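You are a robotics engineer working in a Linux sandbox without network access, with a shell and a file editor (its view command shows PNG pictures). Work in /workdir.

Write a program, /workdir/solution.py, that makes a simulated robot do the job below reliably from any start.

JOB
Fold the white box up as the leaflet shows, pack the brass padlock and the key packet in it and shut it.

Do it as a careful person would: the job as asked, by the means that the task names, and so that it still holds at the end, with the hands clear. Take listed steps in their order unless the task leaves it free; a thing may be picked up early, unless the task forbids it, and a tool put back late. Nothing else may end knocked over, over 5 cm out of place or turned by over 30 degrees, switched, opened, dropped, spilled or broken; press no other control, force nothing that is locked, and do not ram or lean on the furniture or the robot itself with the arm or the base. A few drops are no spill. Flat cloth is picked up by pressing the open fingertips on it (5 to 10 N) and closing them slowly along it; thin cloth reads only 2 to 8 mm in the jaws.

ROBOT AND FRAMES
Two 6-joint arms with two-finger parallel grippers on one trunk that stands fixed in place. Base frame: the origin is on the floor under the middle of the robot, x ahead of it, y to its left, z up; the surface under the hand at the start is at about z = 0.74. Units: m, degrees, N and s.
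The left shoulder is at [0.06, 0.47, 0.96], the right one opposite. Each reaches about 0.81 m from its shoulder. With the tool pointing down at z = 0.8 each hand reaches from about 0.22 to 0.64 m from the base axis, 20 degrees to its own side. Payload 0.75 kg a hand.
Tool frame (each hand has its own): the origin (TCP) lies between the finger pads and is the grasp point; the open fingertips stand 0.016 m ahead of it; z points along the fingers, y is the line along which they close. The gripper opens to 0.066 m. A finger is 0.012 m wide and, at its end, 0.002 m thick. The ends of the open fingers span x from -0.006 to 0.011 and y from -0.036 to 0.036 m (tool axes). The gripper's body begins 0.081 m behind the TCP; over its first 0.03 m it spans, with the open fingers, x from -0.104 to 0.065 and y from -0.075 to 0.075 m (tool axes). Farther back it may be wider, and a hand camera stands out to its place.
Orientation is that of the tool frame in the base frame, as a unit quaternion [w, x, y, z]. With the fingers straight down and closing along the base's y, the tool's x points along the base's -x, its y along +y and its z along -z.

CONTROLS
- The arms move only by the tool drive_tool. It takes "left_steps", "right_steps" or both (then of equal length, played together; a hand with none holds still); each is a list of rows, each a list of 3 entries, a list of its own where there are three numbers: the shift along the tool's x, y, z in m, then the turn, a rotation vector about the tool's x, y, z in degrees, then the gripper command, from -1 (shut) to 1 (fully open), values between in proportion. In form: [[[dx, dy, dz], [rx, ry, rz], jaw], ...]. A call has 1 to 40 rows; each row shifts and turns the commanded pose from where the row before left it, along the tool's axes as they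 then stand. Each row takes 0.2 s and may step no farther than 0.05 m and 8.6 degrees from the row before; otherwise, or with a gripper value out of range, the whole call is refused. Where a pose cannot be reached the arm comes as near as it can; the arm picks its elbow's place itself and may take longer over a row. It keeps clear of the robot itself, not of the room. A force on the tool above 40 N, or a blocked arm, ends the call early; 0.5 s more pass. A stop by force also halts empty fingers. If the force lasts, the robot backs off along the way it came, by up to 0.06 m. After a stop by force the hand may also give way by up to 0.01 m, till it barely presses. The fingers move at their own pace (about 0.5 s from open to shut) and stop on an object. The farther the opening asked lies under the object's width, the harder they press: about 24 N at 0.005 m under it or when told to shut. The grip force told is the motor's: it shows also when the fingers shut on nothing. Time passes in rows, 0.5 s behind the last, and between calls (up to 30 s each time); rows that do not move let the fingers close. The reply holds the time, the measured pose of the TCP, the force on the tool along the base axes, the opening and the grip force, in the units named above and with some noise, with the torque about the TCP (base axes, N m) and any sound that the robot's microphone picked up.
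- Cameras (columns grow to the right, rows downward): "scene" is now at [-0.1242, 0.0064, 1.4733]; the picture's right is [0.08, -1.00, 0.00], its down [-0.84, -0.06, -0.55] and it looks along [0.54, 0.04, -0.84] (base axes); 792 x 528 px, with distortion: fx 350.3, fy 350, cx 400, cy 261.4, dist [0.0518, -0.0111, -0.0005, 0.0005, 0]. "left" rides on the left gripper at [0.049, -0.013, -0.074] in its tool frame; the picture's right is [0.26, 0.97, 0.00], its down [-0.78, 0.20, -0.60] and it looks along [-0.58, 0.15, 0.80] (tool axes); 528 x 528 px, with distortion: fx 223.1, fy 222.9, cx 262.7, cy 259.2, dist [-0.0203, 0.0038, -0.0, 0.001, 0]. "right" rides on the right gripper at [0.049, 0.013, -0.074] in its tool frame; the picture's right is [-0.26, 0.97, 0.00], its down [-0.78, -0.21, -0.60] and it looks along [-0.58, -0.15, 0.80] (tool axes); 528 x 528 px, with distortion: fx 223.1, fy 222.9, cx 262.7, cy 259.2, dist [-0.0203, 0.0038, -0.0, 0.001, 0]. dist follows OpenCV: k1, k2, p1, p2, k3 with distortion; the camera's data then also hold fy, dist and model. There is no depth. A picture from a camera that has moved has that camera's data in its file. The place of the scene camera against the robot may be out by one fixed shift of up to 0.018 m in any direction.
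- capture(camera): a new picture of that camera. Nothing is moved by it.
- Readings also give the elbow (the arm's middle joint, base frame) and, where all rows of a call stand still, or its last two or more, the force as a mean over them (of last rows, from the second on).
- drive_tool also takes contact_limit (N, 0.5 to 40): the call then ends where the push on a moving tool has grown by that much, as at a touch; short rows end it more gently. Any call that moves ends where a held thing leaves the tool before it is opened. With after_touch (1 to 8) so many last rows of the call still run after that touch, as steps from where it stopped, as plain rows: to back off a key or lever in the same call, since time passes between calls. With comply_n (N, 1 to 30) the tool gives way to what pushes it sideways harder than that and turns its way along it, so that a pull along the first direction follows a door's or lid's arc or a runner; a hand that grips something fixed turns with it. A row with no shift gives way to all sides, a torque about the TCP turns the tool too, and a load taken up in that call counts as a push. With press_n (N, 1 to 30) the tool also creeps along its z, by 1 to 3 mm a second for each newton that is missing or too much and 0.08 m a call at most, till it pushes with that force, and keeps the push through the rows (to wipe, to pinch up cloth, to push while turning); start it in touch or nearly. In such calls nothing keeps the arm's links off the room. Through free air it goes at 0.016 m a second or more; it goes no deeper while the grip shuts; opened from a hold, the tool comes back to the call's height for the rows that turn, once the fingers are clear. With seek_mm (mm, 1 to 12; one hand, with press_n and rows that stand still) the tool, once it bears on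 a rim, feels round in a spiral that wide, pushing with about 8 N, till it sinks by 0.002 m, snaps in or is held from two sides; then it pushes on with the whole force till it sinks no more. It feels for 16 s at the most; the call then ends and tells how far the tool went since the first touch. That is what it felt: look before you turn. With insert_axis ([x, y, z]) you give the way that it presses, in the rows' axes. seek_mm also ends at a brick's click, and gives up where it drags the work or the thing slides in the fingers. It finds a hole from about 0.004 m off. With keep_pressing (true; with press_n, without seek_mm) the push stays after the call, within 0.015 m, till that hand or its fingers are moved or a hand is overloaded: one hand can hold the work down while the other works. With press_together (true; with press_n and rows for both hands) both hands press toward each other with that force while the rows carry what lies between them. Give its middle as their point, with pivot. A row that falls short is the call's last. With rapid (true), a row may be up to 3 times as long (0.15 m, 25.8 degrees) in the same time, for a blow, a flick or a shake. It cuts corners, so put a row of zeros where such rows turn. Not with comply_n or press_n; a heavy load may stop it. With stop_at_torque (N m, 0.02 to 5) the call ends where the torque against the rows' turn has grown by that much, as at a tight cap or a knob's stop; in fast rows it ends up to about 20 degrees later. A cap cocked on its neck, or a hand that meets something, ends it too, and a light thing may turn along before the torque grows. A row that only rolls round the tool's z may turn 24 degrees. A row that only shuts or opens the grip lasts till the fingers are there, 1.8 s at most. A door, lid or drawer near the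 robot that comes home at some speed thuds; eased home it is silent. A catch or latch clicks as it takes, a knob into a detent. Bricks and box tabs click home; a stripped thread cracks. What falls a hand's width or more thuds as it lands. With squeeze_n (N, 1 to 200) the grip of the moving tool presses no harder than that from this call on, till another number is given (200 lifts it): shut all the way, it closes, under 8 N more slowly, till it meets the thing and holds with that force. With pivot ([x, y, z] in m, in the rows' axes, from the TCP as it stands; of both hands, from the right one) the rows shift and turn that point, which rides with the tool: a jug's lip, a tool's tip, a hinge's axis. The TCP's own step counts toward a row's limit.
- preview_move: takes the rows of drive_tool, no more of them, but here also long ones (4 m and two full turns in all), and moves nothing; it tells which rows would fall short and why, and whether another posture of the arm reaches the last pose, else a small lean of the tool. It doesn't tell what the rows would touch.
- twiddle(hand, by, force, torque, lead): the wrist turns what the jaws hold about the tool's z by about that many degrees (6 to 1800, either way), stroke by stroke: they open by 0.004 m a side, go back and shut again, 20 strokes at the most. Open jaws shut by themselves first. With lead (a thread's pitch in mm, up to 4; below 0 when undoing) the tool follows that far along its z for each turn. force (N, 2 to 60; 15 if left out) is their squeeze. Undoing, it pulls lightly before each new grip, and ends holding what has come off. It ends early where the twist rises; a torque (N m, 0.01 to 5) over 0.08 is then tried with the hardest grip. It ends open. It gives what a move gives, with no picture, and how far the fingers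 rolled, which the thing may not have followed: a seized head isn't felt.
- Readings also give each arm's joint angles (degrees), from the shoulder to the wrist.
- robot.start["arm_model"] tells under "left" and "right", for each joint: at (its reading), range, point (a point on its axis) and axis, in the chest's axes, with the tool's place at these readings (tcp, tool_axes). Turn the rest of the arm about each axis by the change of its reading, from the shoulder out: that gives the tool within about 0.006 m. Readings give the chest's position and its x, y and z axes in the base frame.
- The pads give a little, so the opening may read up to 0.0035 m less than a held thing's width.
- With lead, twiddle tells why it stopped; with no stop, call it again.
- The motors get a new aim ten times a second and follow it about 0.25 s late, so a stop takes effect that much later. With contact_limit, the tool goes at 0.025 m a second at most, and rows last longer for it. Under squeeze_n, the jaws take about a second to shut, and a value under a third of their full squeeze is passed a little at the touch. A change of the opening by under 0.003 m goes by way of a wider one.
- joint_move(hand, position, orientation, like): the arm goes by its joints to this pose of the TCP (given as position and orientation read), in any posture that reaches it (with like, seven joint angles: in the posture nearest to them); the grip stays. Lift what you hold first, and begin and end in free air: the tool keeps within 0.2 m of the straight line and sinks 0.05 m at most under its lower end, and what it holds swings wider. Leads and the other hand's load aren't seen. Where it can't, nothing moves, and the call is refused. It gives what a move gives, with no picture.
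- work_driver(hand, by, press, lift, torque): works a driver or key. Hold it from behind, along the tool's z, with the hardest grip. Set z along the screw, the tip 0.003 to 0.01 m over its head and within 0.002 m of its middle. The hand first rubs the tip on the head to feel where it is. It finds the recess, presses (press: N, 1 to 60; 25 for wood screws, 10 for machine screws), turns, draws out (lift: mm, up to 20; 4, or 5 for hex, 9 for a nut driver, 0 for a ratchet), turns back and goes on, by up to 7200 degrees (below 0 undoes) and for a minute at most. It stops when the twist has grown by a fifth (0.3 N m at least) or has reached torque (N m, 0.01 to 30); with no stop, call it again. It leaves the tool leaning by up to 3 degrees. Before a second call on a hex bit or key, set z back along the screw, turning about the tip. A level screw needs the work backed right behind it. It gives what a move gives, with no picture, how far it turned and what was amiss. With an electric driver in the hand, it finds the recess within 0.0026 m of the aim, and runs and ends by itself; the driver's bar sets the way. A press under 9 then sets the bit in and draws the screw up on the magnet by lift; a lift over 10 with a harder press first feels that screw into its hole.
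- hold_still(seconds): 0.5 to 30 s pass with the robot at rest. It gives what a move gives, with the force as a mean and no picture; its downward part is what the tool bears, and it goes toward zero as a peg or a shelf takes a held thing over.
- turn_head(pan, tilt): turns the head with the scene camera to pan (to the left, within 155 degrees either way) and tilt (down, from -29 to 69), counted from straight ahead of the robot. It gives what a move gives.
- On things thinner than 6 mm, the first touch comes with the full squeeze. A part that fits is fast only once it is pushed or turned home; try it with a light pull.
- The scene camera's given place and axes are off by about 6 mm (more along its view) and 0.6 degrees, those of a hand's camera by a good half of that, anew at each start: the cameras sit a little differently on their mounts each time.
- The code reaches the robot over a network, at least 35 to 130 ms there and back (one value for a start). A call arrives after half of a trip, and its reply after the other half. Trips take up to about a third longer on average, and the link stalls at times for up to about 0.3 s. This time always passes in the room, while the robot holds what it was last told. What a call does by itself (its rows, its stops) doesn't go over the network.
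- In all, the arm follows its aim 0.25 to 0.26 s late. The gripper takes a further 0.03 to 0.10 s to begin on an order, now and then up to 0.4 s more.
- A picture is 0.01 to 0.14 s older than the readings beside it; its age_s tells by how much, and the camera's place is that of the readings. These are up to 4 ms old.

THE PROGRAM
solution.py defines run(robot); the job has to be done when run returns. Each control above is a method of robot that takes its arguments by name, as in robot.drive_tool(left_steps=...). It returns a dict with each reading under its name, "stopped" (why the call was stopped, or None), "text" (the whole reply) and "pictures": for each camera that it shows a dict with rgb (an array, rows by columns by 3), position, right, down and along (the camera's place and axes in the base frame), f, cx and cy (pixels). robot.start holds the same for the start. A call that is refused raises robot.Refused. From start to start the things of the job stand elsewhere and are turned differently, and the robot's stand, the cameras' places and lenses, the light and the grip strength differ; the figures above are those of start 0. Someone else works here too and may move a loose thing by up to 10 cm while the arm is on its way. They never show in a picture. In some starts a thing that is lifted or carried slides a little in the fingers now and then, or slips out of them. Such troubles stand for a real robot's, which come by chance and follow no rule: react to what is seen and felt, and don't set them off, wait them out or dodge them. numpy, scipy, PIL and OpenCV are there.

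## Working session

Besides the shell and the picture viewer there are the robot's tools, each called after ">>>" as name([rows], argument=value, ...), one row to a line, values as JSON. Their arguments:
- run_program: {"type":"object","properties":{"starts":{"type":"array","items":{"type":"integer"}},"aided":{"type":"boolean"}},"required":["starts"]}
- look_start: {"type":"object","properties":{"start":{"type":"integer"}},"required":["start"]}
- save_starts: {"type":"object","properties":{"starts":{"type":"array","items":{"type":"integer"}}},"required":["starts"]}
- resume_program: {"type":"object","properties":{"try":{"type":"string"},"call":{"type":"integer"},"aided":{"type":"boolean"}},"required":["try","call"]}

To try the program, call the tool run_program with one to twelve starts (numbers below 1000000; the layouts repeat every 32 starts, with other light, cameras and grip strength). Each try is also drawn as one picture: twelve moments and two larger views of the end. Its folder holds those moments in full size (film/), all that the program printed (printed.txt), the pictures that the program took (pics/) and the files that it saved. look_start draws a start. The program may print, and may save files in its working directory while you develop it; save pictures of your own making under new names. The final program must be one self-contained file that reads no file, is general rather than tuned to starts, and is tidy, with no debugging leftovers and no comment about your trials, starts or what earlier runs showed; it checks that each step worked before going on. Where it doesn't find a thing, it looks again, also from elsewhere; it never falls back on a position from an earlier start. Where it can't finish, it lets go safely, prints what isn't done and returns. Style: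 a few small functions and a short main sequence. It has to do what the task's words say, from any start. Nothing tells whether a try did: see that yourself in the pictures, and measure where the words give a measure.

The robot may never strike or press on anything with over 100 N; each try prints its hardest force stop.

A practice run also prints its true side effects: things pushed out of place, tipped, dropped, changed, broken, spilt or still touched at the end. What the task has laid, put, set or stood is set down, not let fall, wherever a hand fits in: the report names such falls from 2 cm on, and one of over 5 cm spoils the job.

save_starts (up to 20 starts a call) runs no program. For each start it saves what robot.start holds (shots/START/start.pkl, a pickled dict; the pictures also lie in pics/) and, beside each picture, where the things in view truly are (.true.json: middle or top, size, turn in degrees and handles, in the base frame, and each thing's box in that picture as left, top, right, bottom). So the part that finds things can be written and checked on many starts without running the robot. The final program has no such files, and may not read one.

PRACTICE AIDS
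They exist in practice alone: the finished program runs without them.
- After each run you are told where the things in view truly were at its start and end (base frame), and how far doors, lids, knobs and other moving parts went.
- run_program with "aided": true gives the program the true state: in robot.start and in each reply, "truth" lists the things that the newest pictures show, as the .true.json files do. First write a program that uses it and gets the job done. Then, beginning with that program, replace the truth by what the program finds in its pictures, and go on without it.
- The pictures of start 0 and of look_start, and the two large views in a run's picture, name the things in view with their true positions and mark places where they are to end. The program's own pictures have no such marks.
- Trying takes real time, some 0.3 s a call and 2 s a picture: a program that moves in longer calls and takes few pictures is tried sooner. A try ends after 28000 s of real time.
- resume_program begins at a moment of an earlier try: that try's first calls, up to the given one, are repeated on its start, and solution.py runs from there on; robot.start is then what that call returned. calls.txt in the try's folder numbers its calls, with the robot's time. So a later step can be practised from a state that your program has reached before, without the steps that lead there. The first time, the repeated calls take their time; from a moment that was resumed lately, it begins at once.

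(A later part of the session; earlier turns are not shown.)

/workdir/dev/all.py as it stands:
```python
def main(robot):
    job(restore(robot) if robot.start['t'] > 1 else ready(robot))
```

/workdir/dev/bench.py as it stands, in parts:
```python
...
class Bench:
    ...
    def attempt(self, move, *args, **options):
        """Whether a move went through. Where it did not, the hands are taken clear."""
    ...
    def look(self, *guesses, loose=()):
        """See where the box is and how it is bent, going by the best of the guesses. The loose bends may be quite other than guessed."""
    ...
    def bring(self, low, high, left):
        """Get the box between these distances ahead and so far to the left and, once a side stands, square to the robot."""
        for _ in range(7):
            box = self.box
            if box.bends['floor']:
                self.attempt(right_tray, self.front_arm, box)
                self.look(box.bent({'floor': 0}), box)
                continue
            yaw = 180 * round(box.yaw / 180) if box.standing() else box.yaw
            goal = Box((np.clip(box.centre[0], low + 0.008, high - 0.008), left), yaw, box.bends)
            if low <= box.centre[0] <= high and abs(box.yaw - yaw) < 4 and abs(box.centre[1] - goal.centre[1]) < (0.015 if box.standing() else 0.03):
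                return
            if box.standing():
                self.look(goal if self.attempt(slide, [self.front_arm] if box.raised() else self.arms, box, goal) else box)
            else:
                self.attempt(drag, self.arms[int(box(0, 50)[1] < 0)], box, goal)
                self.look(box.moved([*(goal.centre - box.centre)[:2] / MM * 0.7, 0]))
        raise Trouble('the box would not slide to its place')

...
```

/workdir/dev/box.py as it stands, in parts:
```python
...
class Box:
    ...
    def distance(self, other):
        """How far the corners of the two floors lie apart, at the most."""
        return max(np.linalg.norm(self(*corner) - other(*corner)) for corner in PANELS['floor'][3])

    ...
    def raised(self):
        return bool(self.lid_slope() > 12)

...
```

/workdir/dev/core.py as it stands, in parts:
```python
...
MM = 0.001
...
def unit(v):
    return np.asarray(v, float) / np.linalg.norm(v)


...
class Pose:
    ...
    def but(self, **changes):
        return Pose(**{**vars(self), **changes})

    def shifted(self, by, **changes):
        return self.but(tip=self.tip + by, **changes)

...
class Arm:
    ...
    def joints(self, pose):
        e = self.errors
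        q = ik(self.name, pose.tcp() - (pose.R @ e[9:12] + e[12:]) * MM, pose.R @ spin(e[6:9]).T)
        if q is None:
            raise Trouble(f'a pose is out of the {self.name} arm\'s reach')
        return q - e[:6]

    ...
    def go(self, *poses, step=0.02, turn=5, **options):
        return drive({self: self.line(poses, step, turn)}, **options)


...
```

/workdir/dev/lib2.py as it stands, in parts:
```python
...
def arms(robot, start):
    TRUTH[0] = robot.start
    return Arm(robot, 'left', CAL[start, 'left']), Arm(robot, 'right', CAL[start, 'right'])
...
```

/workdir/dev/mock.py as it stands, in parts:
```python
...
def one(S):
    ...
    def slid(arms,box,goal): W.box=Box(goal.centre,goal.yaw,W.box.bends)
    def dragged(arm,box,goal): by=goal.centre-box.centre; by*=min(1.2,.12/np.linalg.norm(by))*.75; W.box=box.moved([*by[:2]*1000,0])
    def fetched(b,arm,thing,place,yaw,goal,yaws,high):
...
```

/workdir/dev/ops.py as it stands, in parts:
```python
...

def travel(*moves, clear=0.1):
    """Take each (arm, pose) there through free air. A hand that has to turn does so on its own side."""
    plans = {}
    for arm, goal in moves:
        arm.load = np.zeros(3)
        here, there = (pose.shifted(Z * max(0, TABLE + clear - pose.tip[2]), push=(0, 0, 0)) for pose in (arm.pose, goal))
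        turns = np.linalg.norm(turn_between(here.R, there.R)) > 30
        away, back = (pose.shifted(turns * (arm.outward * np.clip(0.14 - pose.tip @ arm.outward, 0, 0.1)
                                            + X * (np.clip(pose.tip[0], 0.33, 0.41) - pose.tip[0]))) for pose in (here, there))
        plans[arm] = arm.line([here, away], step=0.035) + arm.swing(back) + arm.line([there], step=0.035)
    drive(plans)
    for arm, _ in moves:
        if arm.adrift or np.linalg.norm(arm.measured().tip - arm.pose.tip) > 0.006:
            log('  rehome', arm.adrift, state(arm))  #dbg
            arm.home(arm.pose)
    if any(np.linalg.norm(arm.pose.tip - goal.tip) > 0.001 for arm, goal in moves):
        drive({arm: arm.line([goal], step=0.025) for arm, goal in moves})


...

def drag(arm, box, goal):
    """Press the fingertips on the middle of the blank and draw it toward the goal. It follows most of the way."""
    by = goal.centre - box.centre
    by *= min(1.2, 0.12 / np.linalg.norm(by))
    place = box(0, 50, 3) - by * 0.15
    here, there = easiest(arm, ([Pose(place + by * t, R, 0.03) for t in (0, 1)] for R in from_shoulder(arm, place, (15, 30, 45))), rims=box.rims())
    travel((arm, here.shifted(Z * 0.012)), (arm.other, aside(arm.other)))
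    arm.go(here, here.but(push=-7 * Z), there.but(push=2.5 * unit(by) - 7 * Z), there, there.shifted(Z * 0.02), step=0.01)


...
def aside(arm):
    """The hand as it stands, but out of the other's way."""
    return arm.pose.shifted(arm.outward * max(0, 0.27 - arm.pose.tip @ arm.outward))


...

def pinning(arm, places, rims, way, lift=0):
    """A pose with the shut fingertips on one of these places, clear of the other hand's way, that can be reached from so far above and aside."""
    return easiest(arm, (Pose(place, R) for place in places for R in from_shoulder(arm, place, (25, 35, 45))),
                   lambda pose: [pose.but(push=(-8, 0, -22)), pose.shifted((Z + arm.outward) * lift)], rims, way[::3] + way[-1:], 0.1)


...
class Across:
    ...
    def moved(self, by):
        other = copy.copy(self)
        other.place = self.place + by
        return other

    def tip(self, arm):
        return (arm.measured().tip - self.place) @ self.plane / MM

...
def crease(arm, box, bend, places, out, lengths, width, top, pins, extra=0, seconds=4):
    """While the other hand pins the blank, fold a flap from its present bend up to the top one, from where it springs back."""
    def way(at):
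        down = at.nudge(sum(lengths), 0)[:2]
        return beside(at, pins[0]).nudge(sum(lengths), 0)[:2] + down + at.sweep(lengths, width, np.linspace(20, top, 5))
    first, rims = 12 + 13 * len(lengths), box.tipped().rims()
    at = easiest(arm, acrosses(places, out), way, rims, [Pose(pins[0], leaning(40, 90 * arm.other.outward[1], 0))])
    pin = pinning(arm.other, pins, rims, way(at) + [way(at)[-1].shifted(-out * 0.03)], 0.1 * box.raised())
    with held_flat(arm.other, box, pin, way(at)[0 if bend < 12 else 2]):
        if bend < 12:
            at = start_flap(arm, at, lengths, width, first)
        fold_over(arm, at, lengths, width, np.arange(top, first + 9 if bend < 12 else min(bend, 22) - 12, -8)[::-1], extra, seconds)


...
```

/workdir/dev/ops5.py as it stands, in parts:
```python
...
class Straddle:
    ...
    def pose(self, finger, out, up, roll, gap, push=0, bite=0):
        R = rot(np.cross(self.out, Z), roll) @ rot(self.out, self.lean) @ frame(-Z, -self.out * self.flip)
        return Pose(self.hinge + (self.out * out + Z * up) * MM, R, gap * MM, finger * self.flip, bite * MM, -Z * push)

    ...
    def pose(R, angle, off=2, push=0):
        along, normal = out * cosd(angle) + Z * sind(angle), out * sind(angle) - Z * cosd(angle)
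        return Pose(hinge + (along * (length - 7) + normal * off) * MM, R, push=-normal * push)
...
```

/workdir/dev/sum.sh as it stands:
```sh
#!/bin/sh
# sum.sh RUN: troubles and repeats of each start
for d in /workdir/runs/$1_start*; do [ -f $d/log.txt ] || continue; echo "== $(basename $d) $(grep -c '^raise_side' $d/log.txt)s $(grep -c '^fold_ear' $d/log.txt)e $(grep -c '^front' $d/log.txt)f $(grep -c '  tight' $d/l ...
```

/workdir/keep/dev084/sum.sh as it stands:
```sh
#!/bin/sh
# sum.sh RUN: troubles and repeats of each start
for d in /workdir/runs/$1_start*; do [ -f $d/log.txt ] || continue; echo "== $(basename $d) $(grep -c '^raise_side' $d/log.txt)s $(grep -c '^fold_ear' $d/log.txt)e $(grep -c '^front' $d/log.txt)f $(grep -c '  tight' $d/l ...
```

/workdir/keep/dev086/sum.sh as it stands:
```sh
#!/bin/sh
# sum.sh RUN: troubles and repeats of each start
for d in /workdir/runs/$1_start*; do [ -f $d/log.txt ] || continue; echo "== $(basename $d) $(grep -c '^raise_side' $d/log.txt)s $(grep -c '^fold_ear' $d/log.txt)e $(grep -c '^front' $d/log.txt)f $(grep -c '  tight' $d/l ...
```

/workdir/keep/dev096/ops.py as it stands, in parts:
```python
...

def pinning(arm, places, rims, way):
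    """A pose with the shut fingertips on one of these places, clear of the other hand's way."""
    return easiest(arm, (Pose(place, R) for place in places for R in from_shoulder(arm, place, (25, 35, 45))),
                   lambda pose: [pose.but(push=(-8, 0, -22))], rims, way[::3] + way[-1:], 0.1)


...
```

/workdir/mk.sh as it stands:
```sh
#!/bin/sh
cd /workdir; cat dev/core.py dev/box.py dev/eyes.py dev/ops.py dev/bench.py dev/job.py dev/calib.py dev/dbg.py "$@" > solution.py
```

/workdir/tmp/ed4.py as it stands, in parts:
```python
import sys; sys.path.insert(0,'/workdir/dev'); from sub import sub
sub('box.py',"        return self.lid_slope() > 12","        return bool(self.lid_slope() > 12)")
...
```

```bash
cd /workdir; grep -h '^  F[0-9]' runs/098_start*/log.txt | awk '{printf "%s ", $1}'; echo; cat > tmp/ed5.py <<'EOF'
import sys; sys.path.insert(0,'/workdir/dev'); from sub import sub
sub('ops.py','''def pinning(arm, places, rims, way, lift=0):
    """A pose with the shut fingertips on one of these places, clear of the other hand's way, that can be reached from so far above and aside."""''','''def pinning(arm, places, rims, way):
    """A pose with the shut fingertips on one of these places, clear of the other hand's way."""''')
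sub('ops.py',"[pose.but(push=(-8, 0, -22)), pose.shifted((Z + arm.outward) * lift)]","[pose.but(push=(-8, 0, -22))]")
sub('ops.py',", 0.1 * box.raised())",")")
sub('ops.py','''def travel(*moves, clear=0.1):''','''def turning_place(arm, pose):
    """The pose taken toward the hand's own side, as far as its last joint lets it."""
    by = arm.outward * np.clip(0.14 - pose.tip @ arm.outward, 0, 0.1) + X * (np.clip(pose.tip[0], 0.33, 0.41) - pose.tip[0])
    way = (pose.shifted(by * share) for share in np.linspace(0, 1, 11))
    return [pose, *itertools.takewhile(lambda each: abs(arm.joints(each)[5]) < 166, way)][-1]


def travel(*moves, clear=0.1):''')
sub('ops.py','''        away, back = (pose.shifted(turns * (arm.outward * np.clip(0.14 - pose.tip @ arm.outward, 0, 0.1)
                                            + X * (np.clip(pose.tip[0], 0.33, 0.41) - pose.tip[0]))) for pose in (here, there))
''','''        away, back = (turning_place(arm, pose) if turns else pose for pose in (here, there))
''')
sub('ops.py','''def drag(arm, box, goal):
    """Press the fingertips on the middle of the blank and draw it toward the goal. It follows most of the way."""
    by = goal.centre - box.centre
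    by *= min(1.2, 0.12 / np.linalg.norm(by))
    place = box(0, 50, 3) - by * 0.15
''','''def drag(arms, box, goal, force):
    """Press the fingertips on the middle of the blank and draw it toward the goal. It follows most of the way."""
    by = goal.centre - box.centre
    by *= min(1.2, 0.12 / np.linalg.norm(by))
    place = box(0, 50, 3) - by * 0.15
    arm = arms[int(place[1] + by[1] / 2 < 0)]
''')
sub('ops.py',"arm.go(here, here.but(push=-7 * Z), there.but(push=2.5 * unit(by) - 7 * Z), there,","arm.go(here, here.but(push=-force * Z), there.but(push=force * (0.35 * unit(by) - Z)), there,")
sub('bench.py',"""        for _ in range(7):
            box = self.box
""","""        force = 7
        for _ in range(12):
            box = self.box
""")
sub('bench.py',"""                self.attempt(drag, self.arms[int(box(0, 50)[1] < 0)], box, goal)
                self.look(box.moved([*(goal.centre - box.centre)[:2] / MM * 0.7, 0]))
""","""                through = self.attempt(drag, self.arms, box, goal, force)
                self.look(box.moved([*(goal.centre - box.centre)[:2] / MM * 0.7, 0]))
                force = min(force + 2.5, 14) if through and self.box.distance(box) < 0.012 else 7
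""")
sub('mock.py',"def dragged(arm,box,goal)","def dragged(arm,box,goal,force)")
EOF
python3 tmp/ed5.py; ./mk.sh dev/all.py; OMP_NUM_THREADS=1 python3 dev/mock.py | grep -v '^.. ok t[0-9]*  $'
```

```text
F24 F20 F23 F22 F29 F23 F28 F17 F21 F24 F26 F19 F17 F30 F21 F25 F25 F23 F26 F33 F27 F25 F32 F27 F25 F24 F20 F17 F30 F24 F30 F20 F24 F25 F19 F19 F24 F21 F25 F19 F16 F21 
 1 ok t661 fold_earNf l plate 4 
 6 ok t690 survey l joint5 -1; raise_sideF r reach -13; raise_sideF r joint2 -0; fold_earFb l reach -2; after fold_earFb l reach -2; roll_front l reach 1; after roll_front l reach -3; crease_wingN l rims -3 
10 ok t708 fold_earFf r leaflet 2 
12 ok t660 raise_sideF r leaflet 2 
17 ok t692 rake l leaflet -16; rake l reach -3 
19 ok t668 fetchdl l joint5 -9 
28 ok t672 raise_sideN l reach -4 
```

>>> run_program(starts=[99,102,96,97,100,101,103,104], aided=true)

```text
start 99: the program ran to its end; ended at 250 s after 165 calls; force stops 0; side effects: none; picture: runs/099_start99/film.png
truly, at the start (base frame, m): white box middle [0.465, -0.177, 0.741], turned -12.0 degrees; brass padlock middle [0.383, 0.188, 0.748], turned -121.0 degrees; white box inside top [0.465, -0.176, 0.743], turned -12.0 degrees; key packet middle [0.607, 0.177, 0.748], turned -143.0 degrees; white box left lid wing middle [0.405, 0.034, 0.741], turned to 0.0 degrees (shut 90.0, open 0.0); white box lid flap middle [0.523, 0.096, 0.741], turned to 0.0 degrees (shut 90.0, open 0.0); white box left side middle [0.354, -0.154, 0.741], turned to -0.0 degrees (shut 90.0, open 0.0); white box lid middle [0.505, 0.01, 0.741], turned to 0.0 degrees (shut 90.0, open 0.0); white box left back ear middle [0.375, -0.058, 0.741], turned to 0.0 degrees (shut 90.0, open 0.0); white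 box left front ear middle [0.334, -0.249, 0.741], turned to -0.0 degrees (shut 90.0, open 0.0); white box back wall middle [0.485, -0.081, 0.741], turned to -0.0 degrees (shut 90.0, open 0.0); white box front wall middle [0.445, -0.273, 0.741], turned to -0.0 degrees (shut 90.0, open 0.0); white box wall top middle [0.439, -0.303, 0.741], turned to -0.0 degrees (shut 90.0, open 0.0); white box right lid wing middle [0.605, -0.008, 0.741], turned to 0.0 degrees (shut 90.0, open 0.0); white box inner wall middle [0.432, -0.331, 0.741], turned to -0.0 degrees (shut 90.0, open 0.0); white box right side middle [0.576, -0.201, 0.741], turned to -0.0 degrees (shut 90.0, open 0.0)
truly, at the end (base frame, m): white box middle [0.466, -0.176, 0.742], turned -12.0 degrees; brass padlock middle [0.451, -0.43, 0.748], turned 90.0 degrees; white box inside top [0.466, -0.174, 0.743], turned -12.0 degrees; key packet middle [0.347, -0.429, 0.748], turned 178.0 degrees; white box inner wall middle [0.432, -0.33, 0.741], turned to -0.0 degrees (shut 90.0, open 0.0); white box wall top middle [0.439, -0.301, 0.741], turned to -0.0 degrees (shut 90.0, open 0.0); white box front wall middle [0.445, -0.272, 0.741], turned to 0.0 degrees (shut 90.0, open 0.0); white box left front ear middle [0.335, -0.247, 0.742], turned to 0.0 degrees (shut 90.0, open 0.0); lever key middle [0.416, 0.527, 0.781], turned -90.0 degrees; white box right front ear middle [0.555, -0.295, 0.742], turned to 0.0 degrees (shut 90.0, open 0.0); white box left side middle [0.355, -0.152, 0.742], turned to 0.0 degrees (shut 90.0, open 0.0); white box right side middle [0.576, -0.2, 0.742], turned to 0.0 degrees (shut 90.0, open 0.0); deadbolt middle [0.414, 0.693, 0.749], turned -86.0 degrees; lock cover middle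 [0.513, 0.663, 0.747], turned -93.0 degrees; white box left back ear middle [0.376, -0.057, 0.742], turned to 0.0 degrees (shut 90.0, open 0.0); white box back wall middle [0.487, -0.08, 0.742], turned to -0.0 degrees (shut 90.0, open 0.0)
truly, parts that move: white box left lid wing turns from 90 (shut) to 0 (open) degrees: 0 at the start, 0 to 0.1 on the way, 0.1 at the end; white box lid flap turns from 90 (shut) to 0 (open) degrees: 0 at the start, 0 to 0 on the way, 0 at the end; white box left side turns from 90 (shut) to 0 (open) degrees: -0 at the start, -0 to -0 on the way, 0 at the end; white box lid turns from 90 (shut) to 0 (open) degrees: 0 at the start, 0 to 0 on the way, 0 at the end; white box left back ear turns from 90 (shut) to 0 (open) degrees: 0 at the start, 0 to 0 on the way, 0 at the end; white box left front ear turns from 90 (shut) to 0 (open) degrees: -0 at the start, -0 to -0 on the way, 0 at the end; white box back wall turns from 90 (shut) to 0 (open) degrees: -0 at the start, -0 to -0 on the way, -0 at the end; white box front wall turns from 90 (shut) to 0 (open) degrees: -0 at the start, -0 to -0 on the way, 0 at the end
FAILED the packet could not be laid aside t250 box 466 -176 348   l0.64 l0.64 r0.60 r0.60 l0.98[ 1.   0.8  0.8  0.1 -4.2 -1.8 -0. ] l0.79 l1.12[ 1.1  1.   0.7 -0.  -4.2 -1.6 -0.4] l0.81 l1.08[ 1.1  1.

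start 102: the program ran to its end; ended at 831 s after 442 calls; force stops 2, the hardest at 40 N; side effects: none; picture: runs/099_start102/film.png
truly, at the start (base frame, m): white box middle [0.529, -0.231, 0.741], turned 167.0 degrees; brass padlock middle [0.58, 0.158, 0.748], turned 39.0 degrees; white box inside top [0.529, -0.233, 0.743], turned 167.0 degrees; key packet middle [0.455, 0.067, 0.748], turned 135.0 degrees; white box right back ear middle [0.398, -0.302, 0.741], turned to 0.0 degrees (shut 90.0, open 0.0); white box right side middle [0.419, -0.206, 0.741], turned to -0.0 degrees (shut 90.0, open 0.0); white box back wall middle [0.508, -0.327, 0.741], turned to -0.0 degrees (shut 90.0, open 0.0); cover screw middle [0.463, 0.583, 0.765], turned 90.0 degrees; lever key middle [0.466, 0.527, 0.781], turned -90.0 degrees; cover screw middle [0.463, 0.557, 0.765], turned 90.0 degrees; white box right lid wing middle [0.387, -0.399, 0.741], turned to 0.0 degrees (shut 90.0, open 0.0); deadbolt middle [0.464, 0.693, 0.749], turned -86.0 degrees; white box right front ear middle [0.44, -0.111, 0.741], turned to -0.0 degrees (shut 90.0, open 0.0); white box lid middle [0.488, -0.418, 0.741], turned to 0.0 degrees (shut 90.0, open 0.0); white box front wall middle [0.551, -0.135, 0.741], turned to -0.0 degrees (shut 90.0, open 0.0); keyhole curtain middle [0.526, 0.772, 0.749], turned -65.0 degrees
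truly, at the end (base frame, m): lever key middle [0.466, 0.527, 0.781], turned -90.0 degrees; deadbolt middle [0.464, 0.693, 0.749], turned -86.0 degrees; lock cover middle [0.563, 0.663, 0.747], turned -93.0 degrees
truly, parts that move: white box right back ear turns from 90 (shut) to 0 (open) degrees: 0 at the start, -27.6 to 159.5 on the way, 89.5 at the end; white box right side turns from 90 (shut) to 0 (open) degrees: -0 at the start, -0 to 146.2 on the way, 89.6 at the end; white box back wall turns from 90 (shut) to 0 (open) degrees: -0 at the start, -0.6 to 90.5 on the way, 87.7 at the end; white box right lid wing turns from 90 (shut) to 0 (open) degrees: 0 at the start, 0 to 160.1 on the way, 93.2 at the end; white box right front ear turns from 90 (shut) to 0 (open) degrees: -0 at the start, -48.1 to 158.8 on the way, 89.6 at the end; white box lid turns from 90 (shut) to 0 (open) degrees: 0 at the start, -0.6 to 93.1 on the way, 93.1 at the end; white box front wall turns from 90 (shut) to 0 (open) degrees: -0 at the start, -0.1 to 90.5 on the way, 89.5 at the end; white box wall top turns from 90 (shut) to 0 (open) degrees: -0 at the start, -0 to 93.2 on the way, 92.8 at the end
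END t831 box 445 33 178  R=90 L=90 rf=90 lf=90 rb=90 lb=90 F=90 T=93 I=86 B=88 lid=93 rw=93 lw=95 flap=87

start 96: the program ran to its end; ended at 740 s after 394 calls; force stops 0; side effects: none; picture: runs/099_start96/film.png
truly, at the start (base frame, m): white box middle [0.467, -0.075, 0.741], turned -168.0 degrees; brass padlock middle [0.394, 0.213, 0.748], turned 123.0 degrees; white box inside top [0.467, -0.077, 0.743], turned -168.0 degrees; key packet middle [0.563, 0.228, 0.748], turned -92.0 degrees; white box inner wall middle [0.434, 0.079, 0.741], turned to -0.0 degrees (shut 90.0, open 0.0); white box right side middle [0.356, -0.099, 0.741], turned to -0.0 degrees (shut 90.0, open 0.0); white box wall top middle [0.44, 0.05, 0.741], turned to -0.0 degrees (shut 90.0, open 0.0); white box right front ear middle [0.336, -0.003, 0.741], turned to -0.0 degrees (shut 90.0, open 0.0); white box right back ear middle [0.377, -0.194, 0.741], turned to 0.0 degrees (shut 90.0, open 0.0); white box front wall middle [0.447, 0.021, 0.741], turned to -0.0 degrees (shut 90.0, open 0.0); white box back wall middle [0.487, -0.172, 0.741], turned to -0.0 degrees (shut 90.0, open 0.0); white box right lid wing middle [0.408, -0.287, 0.741], turned to 0.0 degrees (shut 90.0, open 0.0); white box left front ear middle [0.557, 0.043, 0.741], turned to -0.0 degrees (shut 90.0, open 0.0); white box lid middle [0.507, -0.262, 0.741], turned to 0.0 degrees (shut 90.0, open 0.0); white box left side middle [0.578, -0.052, 0.741], turned to -0.0 degrees (shut 90.0, open 0.0); white box left back ear middle [0.598, -0.147, 0.741], turned to 0.0 degrees (shut 90.0, open 0.0)
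truly, at the end (base frame, m): lever key middle [0.365, 0.627, 0.781], turned -90.0 degrees; lock cover middle [0.463, 0.763, 0.747], turned -93.0 degrees; deadbolt middle [0.364, 0.793, 0.749], turned -86.0 degrees; white box wall top middle [0.396, 0.108, 0.794], turned to 93.3 degrees (shut 90.0, open 0.0); white box front wall middle [0.396, 0.111, 0.768], turned to 89.5 degrees (shut 90.0, open 0.0); white box inner wall middle [0.396, 0.104, 0.768], turned to 86.0 degrees (shut 90.0, open 0.0); white box lid flap middle [0.396, 0.099, 0.771], turned to 86.6 degrees (shut 90.0, open 0.0)
truly, parts that move: white box inner wall turns from 90 (shut) to 0 (open) degrees: -0 at the start, -0.1 to 110 on the way, 86 at the end; white box right side turns from 90 (shut) to 0 (open) degrees: -0 at the start, -0 to 150.9 on the way, 90.3 at the end; white box wall top turns from 90 (shut) to 0 (open) degrees: -0 at the start, -0 to 94.2 on the way, 93.3 at the end; white box right front ear turns from 90 (shut) to 0 (open) degrees: -0 at the start, -44.9 to 159.2 on the way, 89.6 at the end; white box right back ear turns from 90 (shut) to 0 (open) degrees: 0 at the start, -44.8 to 160.7 on the way, 89.5 at the end; white box front wall turns from 90 (shut) to 0 (open) degrees: -0 at the start, -0.1 to 90.4 on the way, 89.5 at the end; white box back wall turns from 90 (shut) to 0 (open) degrees: -0 at the start, -0.6 to 90.5 on the way, 87.7 at the end; white box right lid wing turns from 90 (shut) to 0 (open) degrees: 0 at the start, 0 to 158.4 on the way, 92.5 at the end
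END t740 box 395 39 179  R=90 L=91 rf=90 lf=90 rb=90 lb=90 F=90 T=93 I=86 B=88 lid=93 rw=92 lw=95 flap=87

start 97: the program ran to its end; ended at 715 s after 380 calls; force stops 0; side effects: none; picture: runs/099_start97/film.png
truly, at the start (base frame, m): white box middle [0.422, -0.064, 0.741], turned 173.0 degrees; brass padlock middle [0.492, 0.198, 0.748], turned 16.0 degrees; white box inside top [0.422, -0.066, 0.743], turned 173.0 degrees; key packet middle [0.41, 0.217, 0.748], turned 3.0 degrees; white box right side middle [0.31, -0.051, 0.741], turned to -0.0 degrees (shut 90.0, open 0.0); white box right back ear middle [0.298, -0.148, 0.741], turned to 0.0 degrees (shut 90.0, open 0.0); white box inner wall middle [0.441, 0.092, 0.741], turned to -0.0 degrees (shut 90.0, open 0.0); white box right front ear middle [0.322, 0.046, 0.741], turned to -0.0 degrees (shut 90.0, open 0.0); white box back wall middle [0.411, -0.162, 0.741], turned to -0.0 degrees (shut 90.0, open 0.0); white box wall top middle [0.438, 0.063, 0.741], turned to -0.0 degrees (shut 90.0, open 0.0); white box right lid wing middle [0.298, -0.245, 0.741], turned to 0.0 degrees (shut 90.0, open 0.0); white box front wall middle [0.434, 0.033, 0.741], turned to -0.0 degrees (shut 90.0, open 0.0); lever key middle [0.365, 0.577, 0.781], turned -90.0 degrees; white box lid middle [0.399, -0.254, 0.741], turned to 0.0 degrees (shut 90.0, open 0.0); white box left side middle [0.535, -0.078, 0.741], turned to -0.0 degrees (shut 90.0, open 0.0); cover screw middle [0.363, 0.607, 0.765], turned 90.0 degrees
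truly, at the end (base frame, m): lever key middle [0.365, 0.577, 0.781], turned -90.0 degrees; lock cover middle [0.463, 0.713, 0.747], turned -93.0 degrees; deadbolt middle [0.364, 0.743, 0.749], turned -86.0 degrees; white box wall top middle [0.395, 0.097, 0.794], turned to 94.1 degrees (shut 90.0, open 0.0); keyhole curtain middle [0.426, 0.822, 0.749], turned -65.0 degrees; white box front wall middle [0.395, 0.101, 0.768], turned to 89.5 degrees (shut 90.0, open 0.0); white box inner wall middle [0.394, 0.094, 0.768], turned to 85.1 degrees (shut 90.0, open 0.0)
truly, parts that move: white box right side turns from 90 (shut) to 0 (open) degrees: -0 at the start, -0 to 156.8 on the way, 90.2 at the end; white box right back ear turns from 90 (shut) to 0 (open) degrees: 0 at the start, -62.2 to 160.7 on the way, 89.5 at the end; white box inner wall turns from 90 (shut) to 0 (open) degrees: -0 at the start, -0.1 to 109.2 on the way, 85.1 at the end; white box right front ear turns from 90 (shut) to 0 (open) degrees: -0 at the start, -65.2 to 158.9 on the way, 89.6 at the end; white box back wall turns from 90 (shut) to 0 (open) degrees: -0 at the start, -0.9 to 90.5 on the way, 87.7 at the end; white box wall top turns from 90 (shut) to 0 (open) degrees: -0 at the start, -0.1 to 94.5 on the way, 94.1 at the end; white box right lid wing turns from 90 (shut) to 0 (open) degrees: 0 at the start, 0 to 160.5 on the way, 93.3 at the end; white box front wall turns from 90 (shut) to 0 (open) degrees: -0 at the start, -0.1 to 90.4 on the way, 89.5 at the end
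END t714 box 392 29 178  R=90 L=90 rf=90 lf=90 rb=90 lb=90 F=90 T=94 I=85 B=88 lid=94 rw=93 lw=96 flap=86

start 100: the program ran to its end; ended at 727 s after 378 calls; force stops 0; side effects: none; picture: runs/099_start100/film.png
truly, at the start (base frame, m): white box middle [0.337, -0.123, 0.741], turned -155.0 degrees; brass padlock middle [0.278, 0.11, 0.748], turned -80.0 degrees; white box inside top [0.338, -0.125, 0.743], turned -155.0 degrees; key packet middle [0.445, 0.174, 0.748], turned 123.0 degrees; white box back wall middle [0.378, -0.212, 0.741], turned to -0.0 degrees (shut 90.0, open 0.0); white box right back ear middle [0.275, -0.259, 0.741], turned to 0.0 degrees (shut 90.0, open 0.0); white box lid middle [0.417, -0.297, 0.741], turned to 0.0 degrees (shut 90.0, open 0.0); white box left back ear middle [0.481, -0.165, 0.741], turned to 0.0 degrees (shut 90.0, open 0.0); white box right side middle [0.234, -0.171, 0.741], turned to -0.0 degrees (shut 90.0, open 0.0); white box right lid wing middle [0.326, -0.342, 0.741], turned to 0.0 degrees (shut 90.0, open 0.0); white box left side middle [0.44, -0.076, 0.741], turned to -0.0 degrees (shut 90.0, open 0.0); white box inner wall middle [0.271, 0.02, 0.741], turned to -0.0 degrees (shut 90.0, open 0.0); white box left lid wing middle [0.511, -0.257, 0.741], turned to 0.0 degrees (shut 90.0, open 0.0); white box left front ear middle [0.399, 0.013, 0.741], turned to -0.0 degrees (shut 90.0, open 0.0); white box wall top middle [0.284, -0.007, 0.741], turned to -0.0 degrees (shut 90.0, open 0.0); white box front wall middle [0.296, -0.034, 0.741], turned to -0.0 degrees (shut 90.0, open 0.0)
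truly, at the end (base frame, m): lever key middle [0.316, 0.527, 0.781], turned -90.0 degrees; lock cover middle [0.413, 0.663, 0.747], turned -93.0 degrees; deadbolt middle [0.314, 0.693, 0.749], turned -86.0 degrees; keyhole curtain middle [0.376, 0.772, 0.749], turned -65.0 degrees; yellow screwdriver middle [0.513, 0.698, 0.755], turned -88.0 degrees; white box wall top middle [0.393, 0.105, 0.794], turned to 93.9 degrees (shut 90.0, open 0.0); white box front wall middle [0.393, 0.108, 0.768], turned to 89.5 degrees (shut 90.0, open 0.0); white box inner wall middle [0.393, 0.101, 0.768], turned to 85.3 degrees (shut 90.0, open 0.0); stock carton middle [0.7, 0.46, 0.785], turned -95.0 degrees
truly, parts that move: white box back wall turns from 90 (shut) to 0 (open) degrees: -0 at the start, -0.9 to 90.6 on the way, 87.8 at the end; white box right back ear turns from 90 (shut) to 0 (open) degrees: 0 at the start, -62.7 to 161.6 on the way, 89.5 at the end; white box lid turns from 90 (shut) to 0 (open) degrees: 0 at the start, -0.5 to 94.4 on the way, 94.4 at the end; white box left back ear turns from 90 (shut) to 0 (open) degrees: 0 at the start, -58.6 to 159.5 on the way, 89.5 at the end; white box right side turns from 90 (shut) to 0 (open) degrees: -0 at the start, -0 to 157.2 on the way, 90.7 at the end; white box right lid wing turns from 90 (shut) to 0 (open) degrees: 0 at the start, 0 to 161.7 on the way, 94.1 at the end; white box left side turns from 90 (shut) to 0 (open) degrees: -0 at the start, -0 to 154.8 on the way, 91.2 at the end; white box inner wall turns from 90 (shut) to 0 (open) degrees: -0 at the start, -0 to 109.4 on the way, 85.3 at the end
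END t727 box 391 37 179  R=91 L=91 rf=90 lf=90 rb=90 lb=90 F=90 T=94 I=85 B=88 lid=94 rw=94 lw=97 flap=85

start 101: the program ran to its end; ended at 739 s after 389 calls; force stops 0; side effects: none; picture: runs/099_start101/film.png
truly, at the start (base frame, m): white box middle [0.43, -0.057, 0.741], turned -170.0 degrees; brass padlock middle [0.313, 0.152, 0.748], turned -141.0 degrees; white box inside top [0.43, -0.059, 0.743], turned -170.0 degrees; key packet middle [0.601, 0.171, 0.748], turned -150.0 degrees; white box right side middle [0.318, -0.076, 0.741], turned to -0.0 degrees (shut 90.0, open 0.0); white box right back ear middle [0.335, -0.172, 0.741], turned to 0.0 degrees (shut 90.0, open 0.0); white box back wall middle [0.446, -0.154, 0.741], turned to -0.0 degrees (shut 90.0, open 0.0); white box right front ear middle [0.302, 0.02, 0.741], turned to -0.0 degrees (shut 90.0, open 0.0); white box front wall middle [0.413, 0.04, 0.741], turned to -0.0 degrees (shut 90.0, open 0.0); white box right lid wing middle [0.362, -0.266, 0.741], turned to 0.0 degrees (shut 90.0, open 0.0); white box wall top middle [0.408, 0.069, 0.741], turned to -0.0 degrees (shut 90.0, open 0.0); white box lid middle [0.462, -0.246, 0.741], turned to -0.0 degrees (shut 90.0, open 0.0); white box inner wall middle [0.403, 0.098, 0.741], turned to -0.0 degrees (shut 90.0, open 0.0); white box left side middle [0.541, -0.038, 0.741], turned to -0.0 degrees (shut 90.0, open 0.0); white box left back ear middle [0.558, -0.134, 0.741], turned to 0.0 degrees (shut 90.0, open 0.0); white box left front ear middle [0.525, 0.058, 0.741], turned to -0.0 degrees (shut 90.0, open 0.0)
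truly, at the end (base frame, m): lever key middle [0.366, 0.477, 0.781], turned -90.0 degrees; deadbolt middle [0.364, 0.643, 0.749], turned -86.0 degrees; lock cover middle [0.463, 0.613, 0.747], turned -93.0 degrees; keyhole curtain middle [0.426, 0.722, 0.749], turned -65.0 degrees; yellow screwdriver middle [0.563, 0.648, 0.755], turned -88.0 degrees; white box wall top middle [0.389, 0.106, 0.794], turned to 93.0 degrees (shut 90.0, open 0.0); white box front wall middle [0.389, 0.109, 0.768], turned to 89.5 degrees (shut 90.0, open 0.0); white box inner wall middle [0.389, 0.102, 0.768], turned to 86.2 degrees (shut 90.0, open 0.0); white box lid flap middle [0.389, 0.097, 0.769], turned to 86.2 degrees (shut 90.0, open 0.0)
truly, parts that move: white box right side turns from 90 (shut) to 0 (open) degrees: -0 at the start, -0 to 147.6 on the way, 89.7 at the end; white box right back ear turns from 90 (shut) to 0 (open) degrees: 0 at the start, -31.3 to 162.2 on the way, 89.5 at the end; white box back wall turns from 90 (shut) to 0 (open) degrees: -0 at the start, -0.7 to 90.6 on the way, 87.7 at the end; white box right front ear turns from 90 (shut) to 0 (open) degrees: -0 at the start, -31.4 to 159.5 on the way, 89.6 at the end; white box front wall turns from 90 (shut) to 0 (open) degrees: -0 at the start, -0.1 to 90.5 on the way, 89.5 at the end; white box right lid wing turns from 90 (shut) to 0 (open) degrees: 0 at the start, 0 to 161.5 on the way, 94.2 at the end; white box wall top turns from 90 (shut) to 0 (open) degrees: -0 at the start, -0.2 to 93.8 on the way, 93 at the end; white box lid turns from 90 (shut) to 0 (open) degrees: -0 at the start, -0.3 to 93.6 on the way, 93.6 at the end
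END t739 box 388 37 179  R=90 L=90 rf=90 lf=90 rb=90 lb=90 F=90 T=93 I=86 B=88 lid=94 rw=94 lw=94 flap=86

start 103: the program ran to its end; ended at 731 s after 370 calls; force stops 0; side effects: none; picture: runs/099_start103/film.png
truly, at the start (base frame, m): white box middle [0.469, -0.047, 0.741], turned 177.0 degrees; brass padlock middle [0.374, 0.214, 0.748], turned 19.0 degrees; white box inside top [0.469, -0.049, 0.743], turned 177.0 degrees; key packet middle [0.435, 0.319, 0.748], turned -106.0 degrees; white box right side middle [0.357, -0.041, 0.741], turned to -0.0 degrees (shut 90.0, open 0.0); white box right back ear middle [0.351, -0.138, 0.741], turned to 0.0 degrees (shut 90.0, open 0.0); white box right front ear middle [0.362, 0.057, 0.741], turned to -0.0 degrees (shut 90.0, open 0.0); white box back wall middle [0.464, -0.145, 0.741], turned to -0.0 degrees (shut 90.0, open 0.0); white box front wall middle [0.475, 0.051, 0.741], turned to -0.0 degrees (shut 90.0, open 0.0); white box wall top middle [0.477, 0.081, 0.741], turned to -0.0 degrees (shut 90.0, open 0.0); white box right lid wing middle [0.356, -0.235, 0.741], turned to 0.0 degrees (shut 90.0, open 0.0); white box inner wall middle [0.479, 0.11, 0.741], turned to -0.0 degrees (shut 90.0, open 0.0); white box lid middle [0.458, -0.238, 0.741], turned to -0.0 degrees (shut 90.0, open 0.0); white box left side middle [0.582, -0.054, 0.741], turned to -0.0 degrees (shut 90.0, open 0.0); white box left back ear middle [0.577, -0.151, 0.741], turned to 0.0 degrees (shut 90.0, open 0.0); white box left front ear middle [0.588, 0.044, 0.741], turned to -0.0 degrees (shut 90.0, open 0.0)
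truly, at the end (base frame, m): lever key middle [0.365, 0.627, 0.781], turned -90.0 degrees; cover screw middle [0.363, 0.683, 0.765], turned 90.0 degrees; lock cover middle [0.463, 0.763, 0.747], turned -93.0 degrees; deadbolt middle [0.364, 0.793, 0.749], turned -86.0 degrees; white box wall top middle [0.39, 0.105, 0.794], turned to 93.2 degrees (shut 90.0, open 0.0); white box front wall middle [0.39, 0.109, 0.768], turned to 89.5 degrees (shut 90.0, open 0.0); white box inner wall middle [0.39, 0.102, 0.768], turned to 86.0 degrees (shut 90.0, open 0.0)
truly, parts that move: white box right side turns from 90 (shut) to 0 (open) degrees: -0 at the start, -0 to 156.8 on the way, 90.1 at the end; white box right back ear turns from 90 (shut) to 0 (open) degrees: 0 at the start, -62.7 to 160.9 on the way, 89.5 at the end; white box right front ear turns from 90 (shut) to 0 (open) degrees: -0 at the start, -65.1 to 158.4 on the way, 89.6 at the end; white box back wall turns from 90 (shut) to 0 (open) degrees: -0 at the start, -0.5 to 90.5 on the way, 87.8 at the end; white box front wall turns from 90 (shut) to 0 (open) degrees: -0 at the start, -0.1 to 90.5 on the way, 89.5 at the end; white box wall top turns from 90 (shut) to 0 (open) degrees: -0 at the start, -0.2 to 94 on the way, 93.2 at the end; white box right lid wing turns from 90 (shut) to 0 (open) degrees: 0 at the start, 0 to 157.9 on the way, 92 at the end; white box inner wall turns from 90 (shut) to 0 (open) degrees: -0 at the start, -0.2 to 110 on the way, 86 at the end
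END t731 box 389 37 180  R=90 L=90 rf=90 lf=90 rb=90 lb=90 F=90 T=93 I=86 B=88 lid=94 rw=92 lw=94 flap=85

start 104: the program ran to its end; ended at 726 s after 369 calls; force stops 0; side effects: none; picture: runs/099_start104/film.png
truly, at the start (base frame, m): white box middle [0.342, 0.022, 0.741], turned -151.0 degrees; brass padlock middle [0.309, 0.299, 0.748], turned 152.0 degrees; white box inside top [0.343, 0.021, 0.743], turned -151.0 degrees; key packet middle [0.438, 0.278, 0.748], turned -91.0 degrees; white box right side middle [0.244, -0.033, 0.741], turned to -0.0 degrees (shut 90.0, open 0.0); white box right front ear middle [0.196, 0.052, 0.741], turned to -0.0 degrees (shut 90.0, open 0.0); white box front wall middle [0.294, 0.108, 0.741], turned to -0.0 degrees (shut 90.0, open 0.0); white box right back ear middle [0.292, -0.118, 0.741], turned to 0.0 degrees (shut 90.0, open 0.0); white box back wall middle [0.391, -0.063, 0.741], turned to -0.0 degrees (shut 90.0, open 0.0); white box wall top middle [0.28, 0.134, 0.741], turned to -0.0 degrees (shut 90.0, open 0.0); white box inner wall middle [0.265, 0.16, 0.741], turned to -0.0 degrees (shut 90.0, open 0.0); white box left side middle [0.441, 0.078, 0.741], turned to -0.0 degrees (shut 90.0, open 0.0); white box left front ear middle [0.393, 0.163, 0.741], turned to -0.0 degrees (shut 90.0, open 0.0); white box left back ear middle [0.489, -0.007, 0.741], turned to 0.0 degrees (shut 90.0, open 0.0); white box right lid wing middle [0.349, -0.197, 0.741], turned to 0.0 degrees (shut 90.0, open 0.0); white box lid middle [0.436, -0.144, 0.741], turned to 0.0 degrees (shut 90.0, open 0.0)
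truly, at the end (base frame, m): lever key middle [0.316, 0.627, 0.781], turned -90.0 degrees; lock cover middle [0.413, 0.763, 0.747], turned -93.0 degrees; deadbolt middle [0.314, 0.793, 0.749], turned -86.0 degrees; white box wall top middle [0.389, 0.111, 0.794], turned to 93.8 degrees (shut 90.0, open 0.0); white box front wall middle [0.389, 0.114, 0.768], turned to 89.5 degrees (shut 90.0, open 0.0); white box inner wall middle [0.389, 0.107, 0.768], turned to 85.4 degrees (shut 90.0, open 0.0); white box lid flap middle [0.389, 0.102, 0.77], turned to 86.3 degrees (shut 90.0, open 0.0)
truly, parts that move: white box right side turns from 90 (shut) to 0 (open) degrees: -0 at the start, -0 to 157.1 on the way, 90.1 at the end; white box right front ear turns from 90 (shut) to 0 (open) degrees: -0 at the start, -66.1 to 159.3 on the way, 89.6 at the end; white box front wall turns from 90 (shut) to 0 (open) degrees: -0 at the start, -0.1 to 90.5 on the way, 89.5 at the end; white box right back ear turns from 90 (shut) to 0 (open) degrees: 0 at the start, -64.3 to 161.3 on the way, 89.5 at the end; white box back wall turns from 90 (shut) to 0 (open) degrees: -0 at the start, -0.9 to 90.5 on the way, 87.7 at the end; white box wall top turns from 90 (shut) to 0 (open) degrees: -0 at the start, -0.1 to 94.1 on the way, 93.8 at the end; white box inner wall turns from 90 (shut) to 0 (open) degrees: -0 at the start, -0.2 to 109.5 on the way, 85.4 at the end; white box left side turns from 90 (shut) to 0 (open) degrees: -0 at the start, -0 to 158.9 on the way, 90.2 at the end
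END t726 box 390 42 181  R=90 L=90 rf=90 lf=90 rb=90 lb=90 F=90 T=94 I=85 B=88 lid=94 rw=94 lw=97 flap=86
```

```bash
cd /workdir; dev/sum.sh 099 | grep -v '^END'; cut -c1-170 runs/099_start99/log.txt; grep -B4 -A4 'stopped in' runs/099_start102/log.txt | cut -c1-200
```

```text
== 099_start100 2s 4e 1f 1t 2w 2fl 1l 1sh 1rh
== 099_start101 2s 4e 1f 2t 2w 2fl 1l 1sh 1rh
  ! 35.5 left hand out of reach, approached as far as the arm can: row 3 (row 3: joint 6 at its end (1 is at the should
  TROUBLE travel the arms were stopped: out of reach t36 box 430 -57 190  -
== 099_start102 2s 4e 1f 2t 4w 2fl 1l 1sh 2rh
  ! 582.6 stopped in row 7 (right hand): the force on the tool passed its limit at 40 N (the readings are from after the
  TROUBLE crease_wing the arms were stopped: stopped in row 7 (right hand): the force on the tool passed its lim t583 box 507 110 178 tilt28 -
  ! 584.6 right hand out of reach, approached as far as the arm can: row 7 (row 7: the arm would meet the other arm; sho
  ! 585.8 right hand out of reach, approached as far as the arm can: row 3 (row 3: the arm would meet the other arm; sho
  ! 587.0 right hand out of reach, approached as far as the arm can: row 3 (row 3: the arm would meet the other arm; sho
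  ! 589.1 left hand out of reach, approached as far as the arm can: row 7 (row 7: the arm would meet the other arm; shor
  ! 614.8 stopped in row 7 (right hand): the force on the tool passed its limit at 40 N (the readings are from after the
  TROUBLE crease_wing the arms were stopped: stopped in row 7 (right hand): the force on the tool passed its lim t615 box 508 112 178 tilt28 -
  ! 616.8 right hand out of reach, approached as far as the arm can: row 7 (row 7: the arm would meet the other arm; sho
  ! 617.9 right hand out of reach, approached as far as the arm can: row 3 (row 3: the arm would meet the other arm; sho
  ! 619.1 right hand out of reach, approached as far as the arm can: row 3 (row 3: the arm would meet the other arm; sho
  ! 621.7 left hand out of reach, approached as far as the arm can: row 9 (row 9: the arm would meet the other arm; shor
  ! 622.9 left hand out of reach, approached as far as the arm can: row 3 (row 3: the arm would meet the other arm; shor
  ! 624.0 left hand out of reach, approached as far as the arm can: row 3 (row 3: the arm would meet the other arm; shor
== 099_start103 2s 4e 1f 2t 2w 2fl 1l 1sh 1rh
== 099_start104 2s 4e 1f 1t 2w 2fl 1l 1sh 5rh
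== 099_start96 2s 4e 1f 1t 2w 2fl 1l 1sh 3rh
== 099_start97 2s 5e 1f 1t 2w 2fl 1l 1sh 2rh
  ! 271.9 left hand out of reach, approached as far as the arm can: row 3 (row 3: the arm would meet the robot's body; s
  TROUBLE fold_ear the arms were stopped: out of reach t272 box 379 -23 179  -
== 099_start99 0s 0e 0f 0t 0w 0fl 0l 0sh 5rh
  TROUBLE fetch the jaws did not get the thing t141 box 465 -177 348  -
  TROUBLE fetch the jaws did not get the thing t162 box 465 -177 348  -
  TROUBLE fetch the jaws did not get the thing t183 box 465 -177 348  -
FAILED the packet could not be laid aside t250 box 466 -176 348   l0.64 l0.64 r0.60 r0.60 l0.98[ 1.   0.8  0.8  0.1 -4.2 -1.8 -0. ] l0.79 l1.12[ 1.1  1.   0.7 -0.  -4.2 -1.6 -
  rehome False l e[-3  5 -3] r[0 0 0] F[-7 15 -3] g65.9/0
  rehome False r e[-7 -4  5] r[0 0 0] F[ 0  0 -2] g65.9/0
ready [(10, np.float64(1.5)), (10, np.float64(1.9))] t84 box 465 -177 348  [3.7 4.7] room 300 645 300
  found padlock 0.72 [372 199] 236 d[-1 -2] -3
  found packet 0.80 [608 181] 126 d[-3 -1] -1
  rehome False l e[ 3 -6  0] r[0 0 0] F[-11   9   2] g65.9/0
  found padlock 0.73 [371 200] 236 d[-2 -1] -3
  grip l e[ 1 -1  7] r[0 0 0] F[-13  11  13] g39.6/20
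  found padlock 0.55 [466 -19] 178 d[3 2] -2
  found packet 0.80 [608 181] 126 d[-3 -1] -1
  found padlock 0.72 [461 -20] 181 d[-2  1] 1
  grip r e[1 2 1] r[ 0 -1  0] F[1 0 3] g39.8/20
  found padlock 0.73 [ 474 -425] 86 d[3 0] -4
  found packet 0.80 [608 181] 126 d[-3 -1] -1
  found packet 0.80 [608 181] 126 d[-3 -1] -1
  found padlock 0.74 [ 474 -425] 90 d[3 0] 0
  found packet 0.74 [607 182] 132 d[-4  0] 5
  grip l e[ 1 -3  4] r[ 0 -1  0] F[ 0 -2  2] g0.0/15
  TROUBLE fetch the jaws did not get the thing t141 box 465 -177 348  -
  found packet 0.79 [664 227] 126 d[-4 -1] -2
  found padlock 0.73 [ 474 -425] 86 d[3 0] -4
  found packet 0.78 [663 230] 132 d[-5  2] 4
  grip l e[ 3 -5  5] r[-1 -1  0] F[ 4 -3  3] g0.0/16
  TROUBLE fetch the jaws did not get the thing t162 box 465 -177 348  -
  found packet 0.79 [682 199] 126 d[-4  1] 0
  found padlock 0.73 [ 474 -425] 86 d[3 0] -4
  found packet 0.62 [681 198] 126 d[-5  0] 0
  grip l e[ 2 -3  1] r[-1  0  0] F[-11   8   6] g0.0/16
  TROUBLE fetch the jaws did not get the thing t183 box 465 -177 348  -
  found packet 0.77 [704 155] 120 d[-4 -1] 0
  found padlock 0.73 [ 474 -425] 86 d[3 0] -4
  rehome False l e[-5 -9 -1] r[ 0 -1  0] F[9 0 2] g65.9/0
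  found packet 0.78 [588 223] 106 d[-3 -2] -1
  found padlock 0.74 [ 474 -425] 90 d[3 0] 0
  rehome False l e[-5  4 -2] r[0 0 0] F[-12   8   1] g65.9/0
  found packet 0.74 [587 224] 106 d[-4 -1] -1
  grip l e[-1  0  0] r[0 0 0] F[-9  5  4] g42.5/20
  found packet 0.53 [464 -17] 0 d[ 3 -1] 0
  found padlock 0.73 [ 474 -425] 86 d[3 0] -4
  found packet 0.61 [459 -16] 3 d[-2  0] 3
  grip r e[3 2 5] r[0 0 0] F[-10  -8   7] g42.6/20
FAILED the packet could not be laid aside t250 box 466 -176 348   l0.64 l0.64 r0.60 r0.60 l0.98[ 1.   0.8  0.8  0.1 -4.2 -1.8 -0. ] l0.79 l1.12[ 1.1  1.   0.7 -0.  -4.2 -
look#297 0.80 t556 box 424 119 178  d[-3 -2] 0.3 lw=96(-1) 
look#305 0.84 t566 box 507 119 179  d[-2  0] -0.1  
crease_wing ('wing', 1)
  flat t575 box 507 110 178 tilt28 - l e[0 2 1] r[0 0 0] F[-2  2 20] g0.0/18
  ! 582.6 stopped in row 7 (right hand): the force on the tool passed its limit at 40 N (the readings are from after the
  TROUBLE crease_wing the arms were stopped: stopped in row 7 (right hand): the force on the tool passed its lim t583 box 507 110 178 tilt28 -
  ! 584.6 right hand out of reach, approached as far as the arm can: row 7 (row 7: the arm would meet the other arm; sho
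  ! 585.8 right hand out of reach, approached as far as the arm can: row 3 (row 3: the arm would meet the other arm; sho
  ! 587.0 right hand out of reach, approached as far as the arm can: row 3 (row 3: the arm would meet the other arm; sho
  ! 589.1 left hand out of reach, approached as far as the arm can: row 7 (row 7: the arm would meet the other arm; shor
look#324 0.83 t600 box 508 120 178  d[-3 -1] 0.4  l0.99[ 0.9  0.8  0.   0.5 -3.2 -4.9  0.9  1. ]
crease_wing ('wing', 1)
  flat t609 box 507 111 178 tilt28 - l e[1 2 0] r[0 0 1] F[ 1  3 19] g0.3/16
  ! 614.8 stopped in row 7 (right hand): the force on the tool passed its limit at 40 N (the readings are from after the
  TROUBLE crease_wing the arms were stopped: stopped in row 7 (right hand): the force on the tool passed its lim t615 box 508 112 178 tilt28 -
  ! 616.8 right hand out of reach, approached as far as the arm can: row 7 (row 7: the arm would meet the other arm; sho
  ! 617.9 right hand out of reach, approached as far as the arm can: row 3 (row 3: the arm would meet the other arm; sho
  ! 619.1 right hand out of reach, approached as far as the arm can: row 3 (row 3: the arm would meet the other arm; sho
  ! 621.7 left hand out of reach, approached as far as the arm can: row 9 (row 9: the arm would meet the other arm; shor
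```

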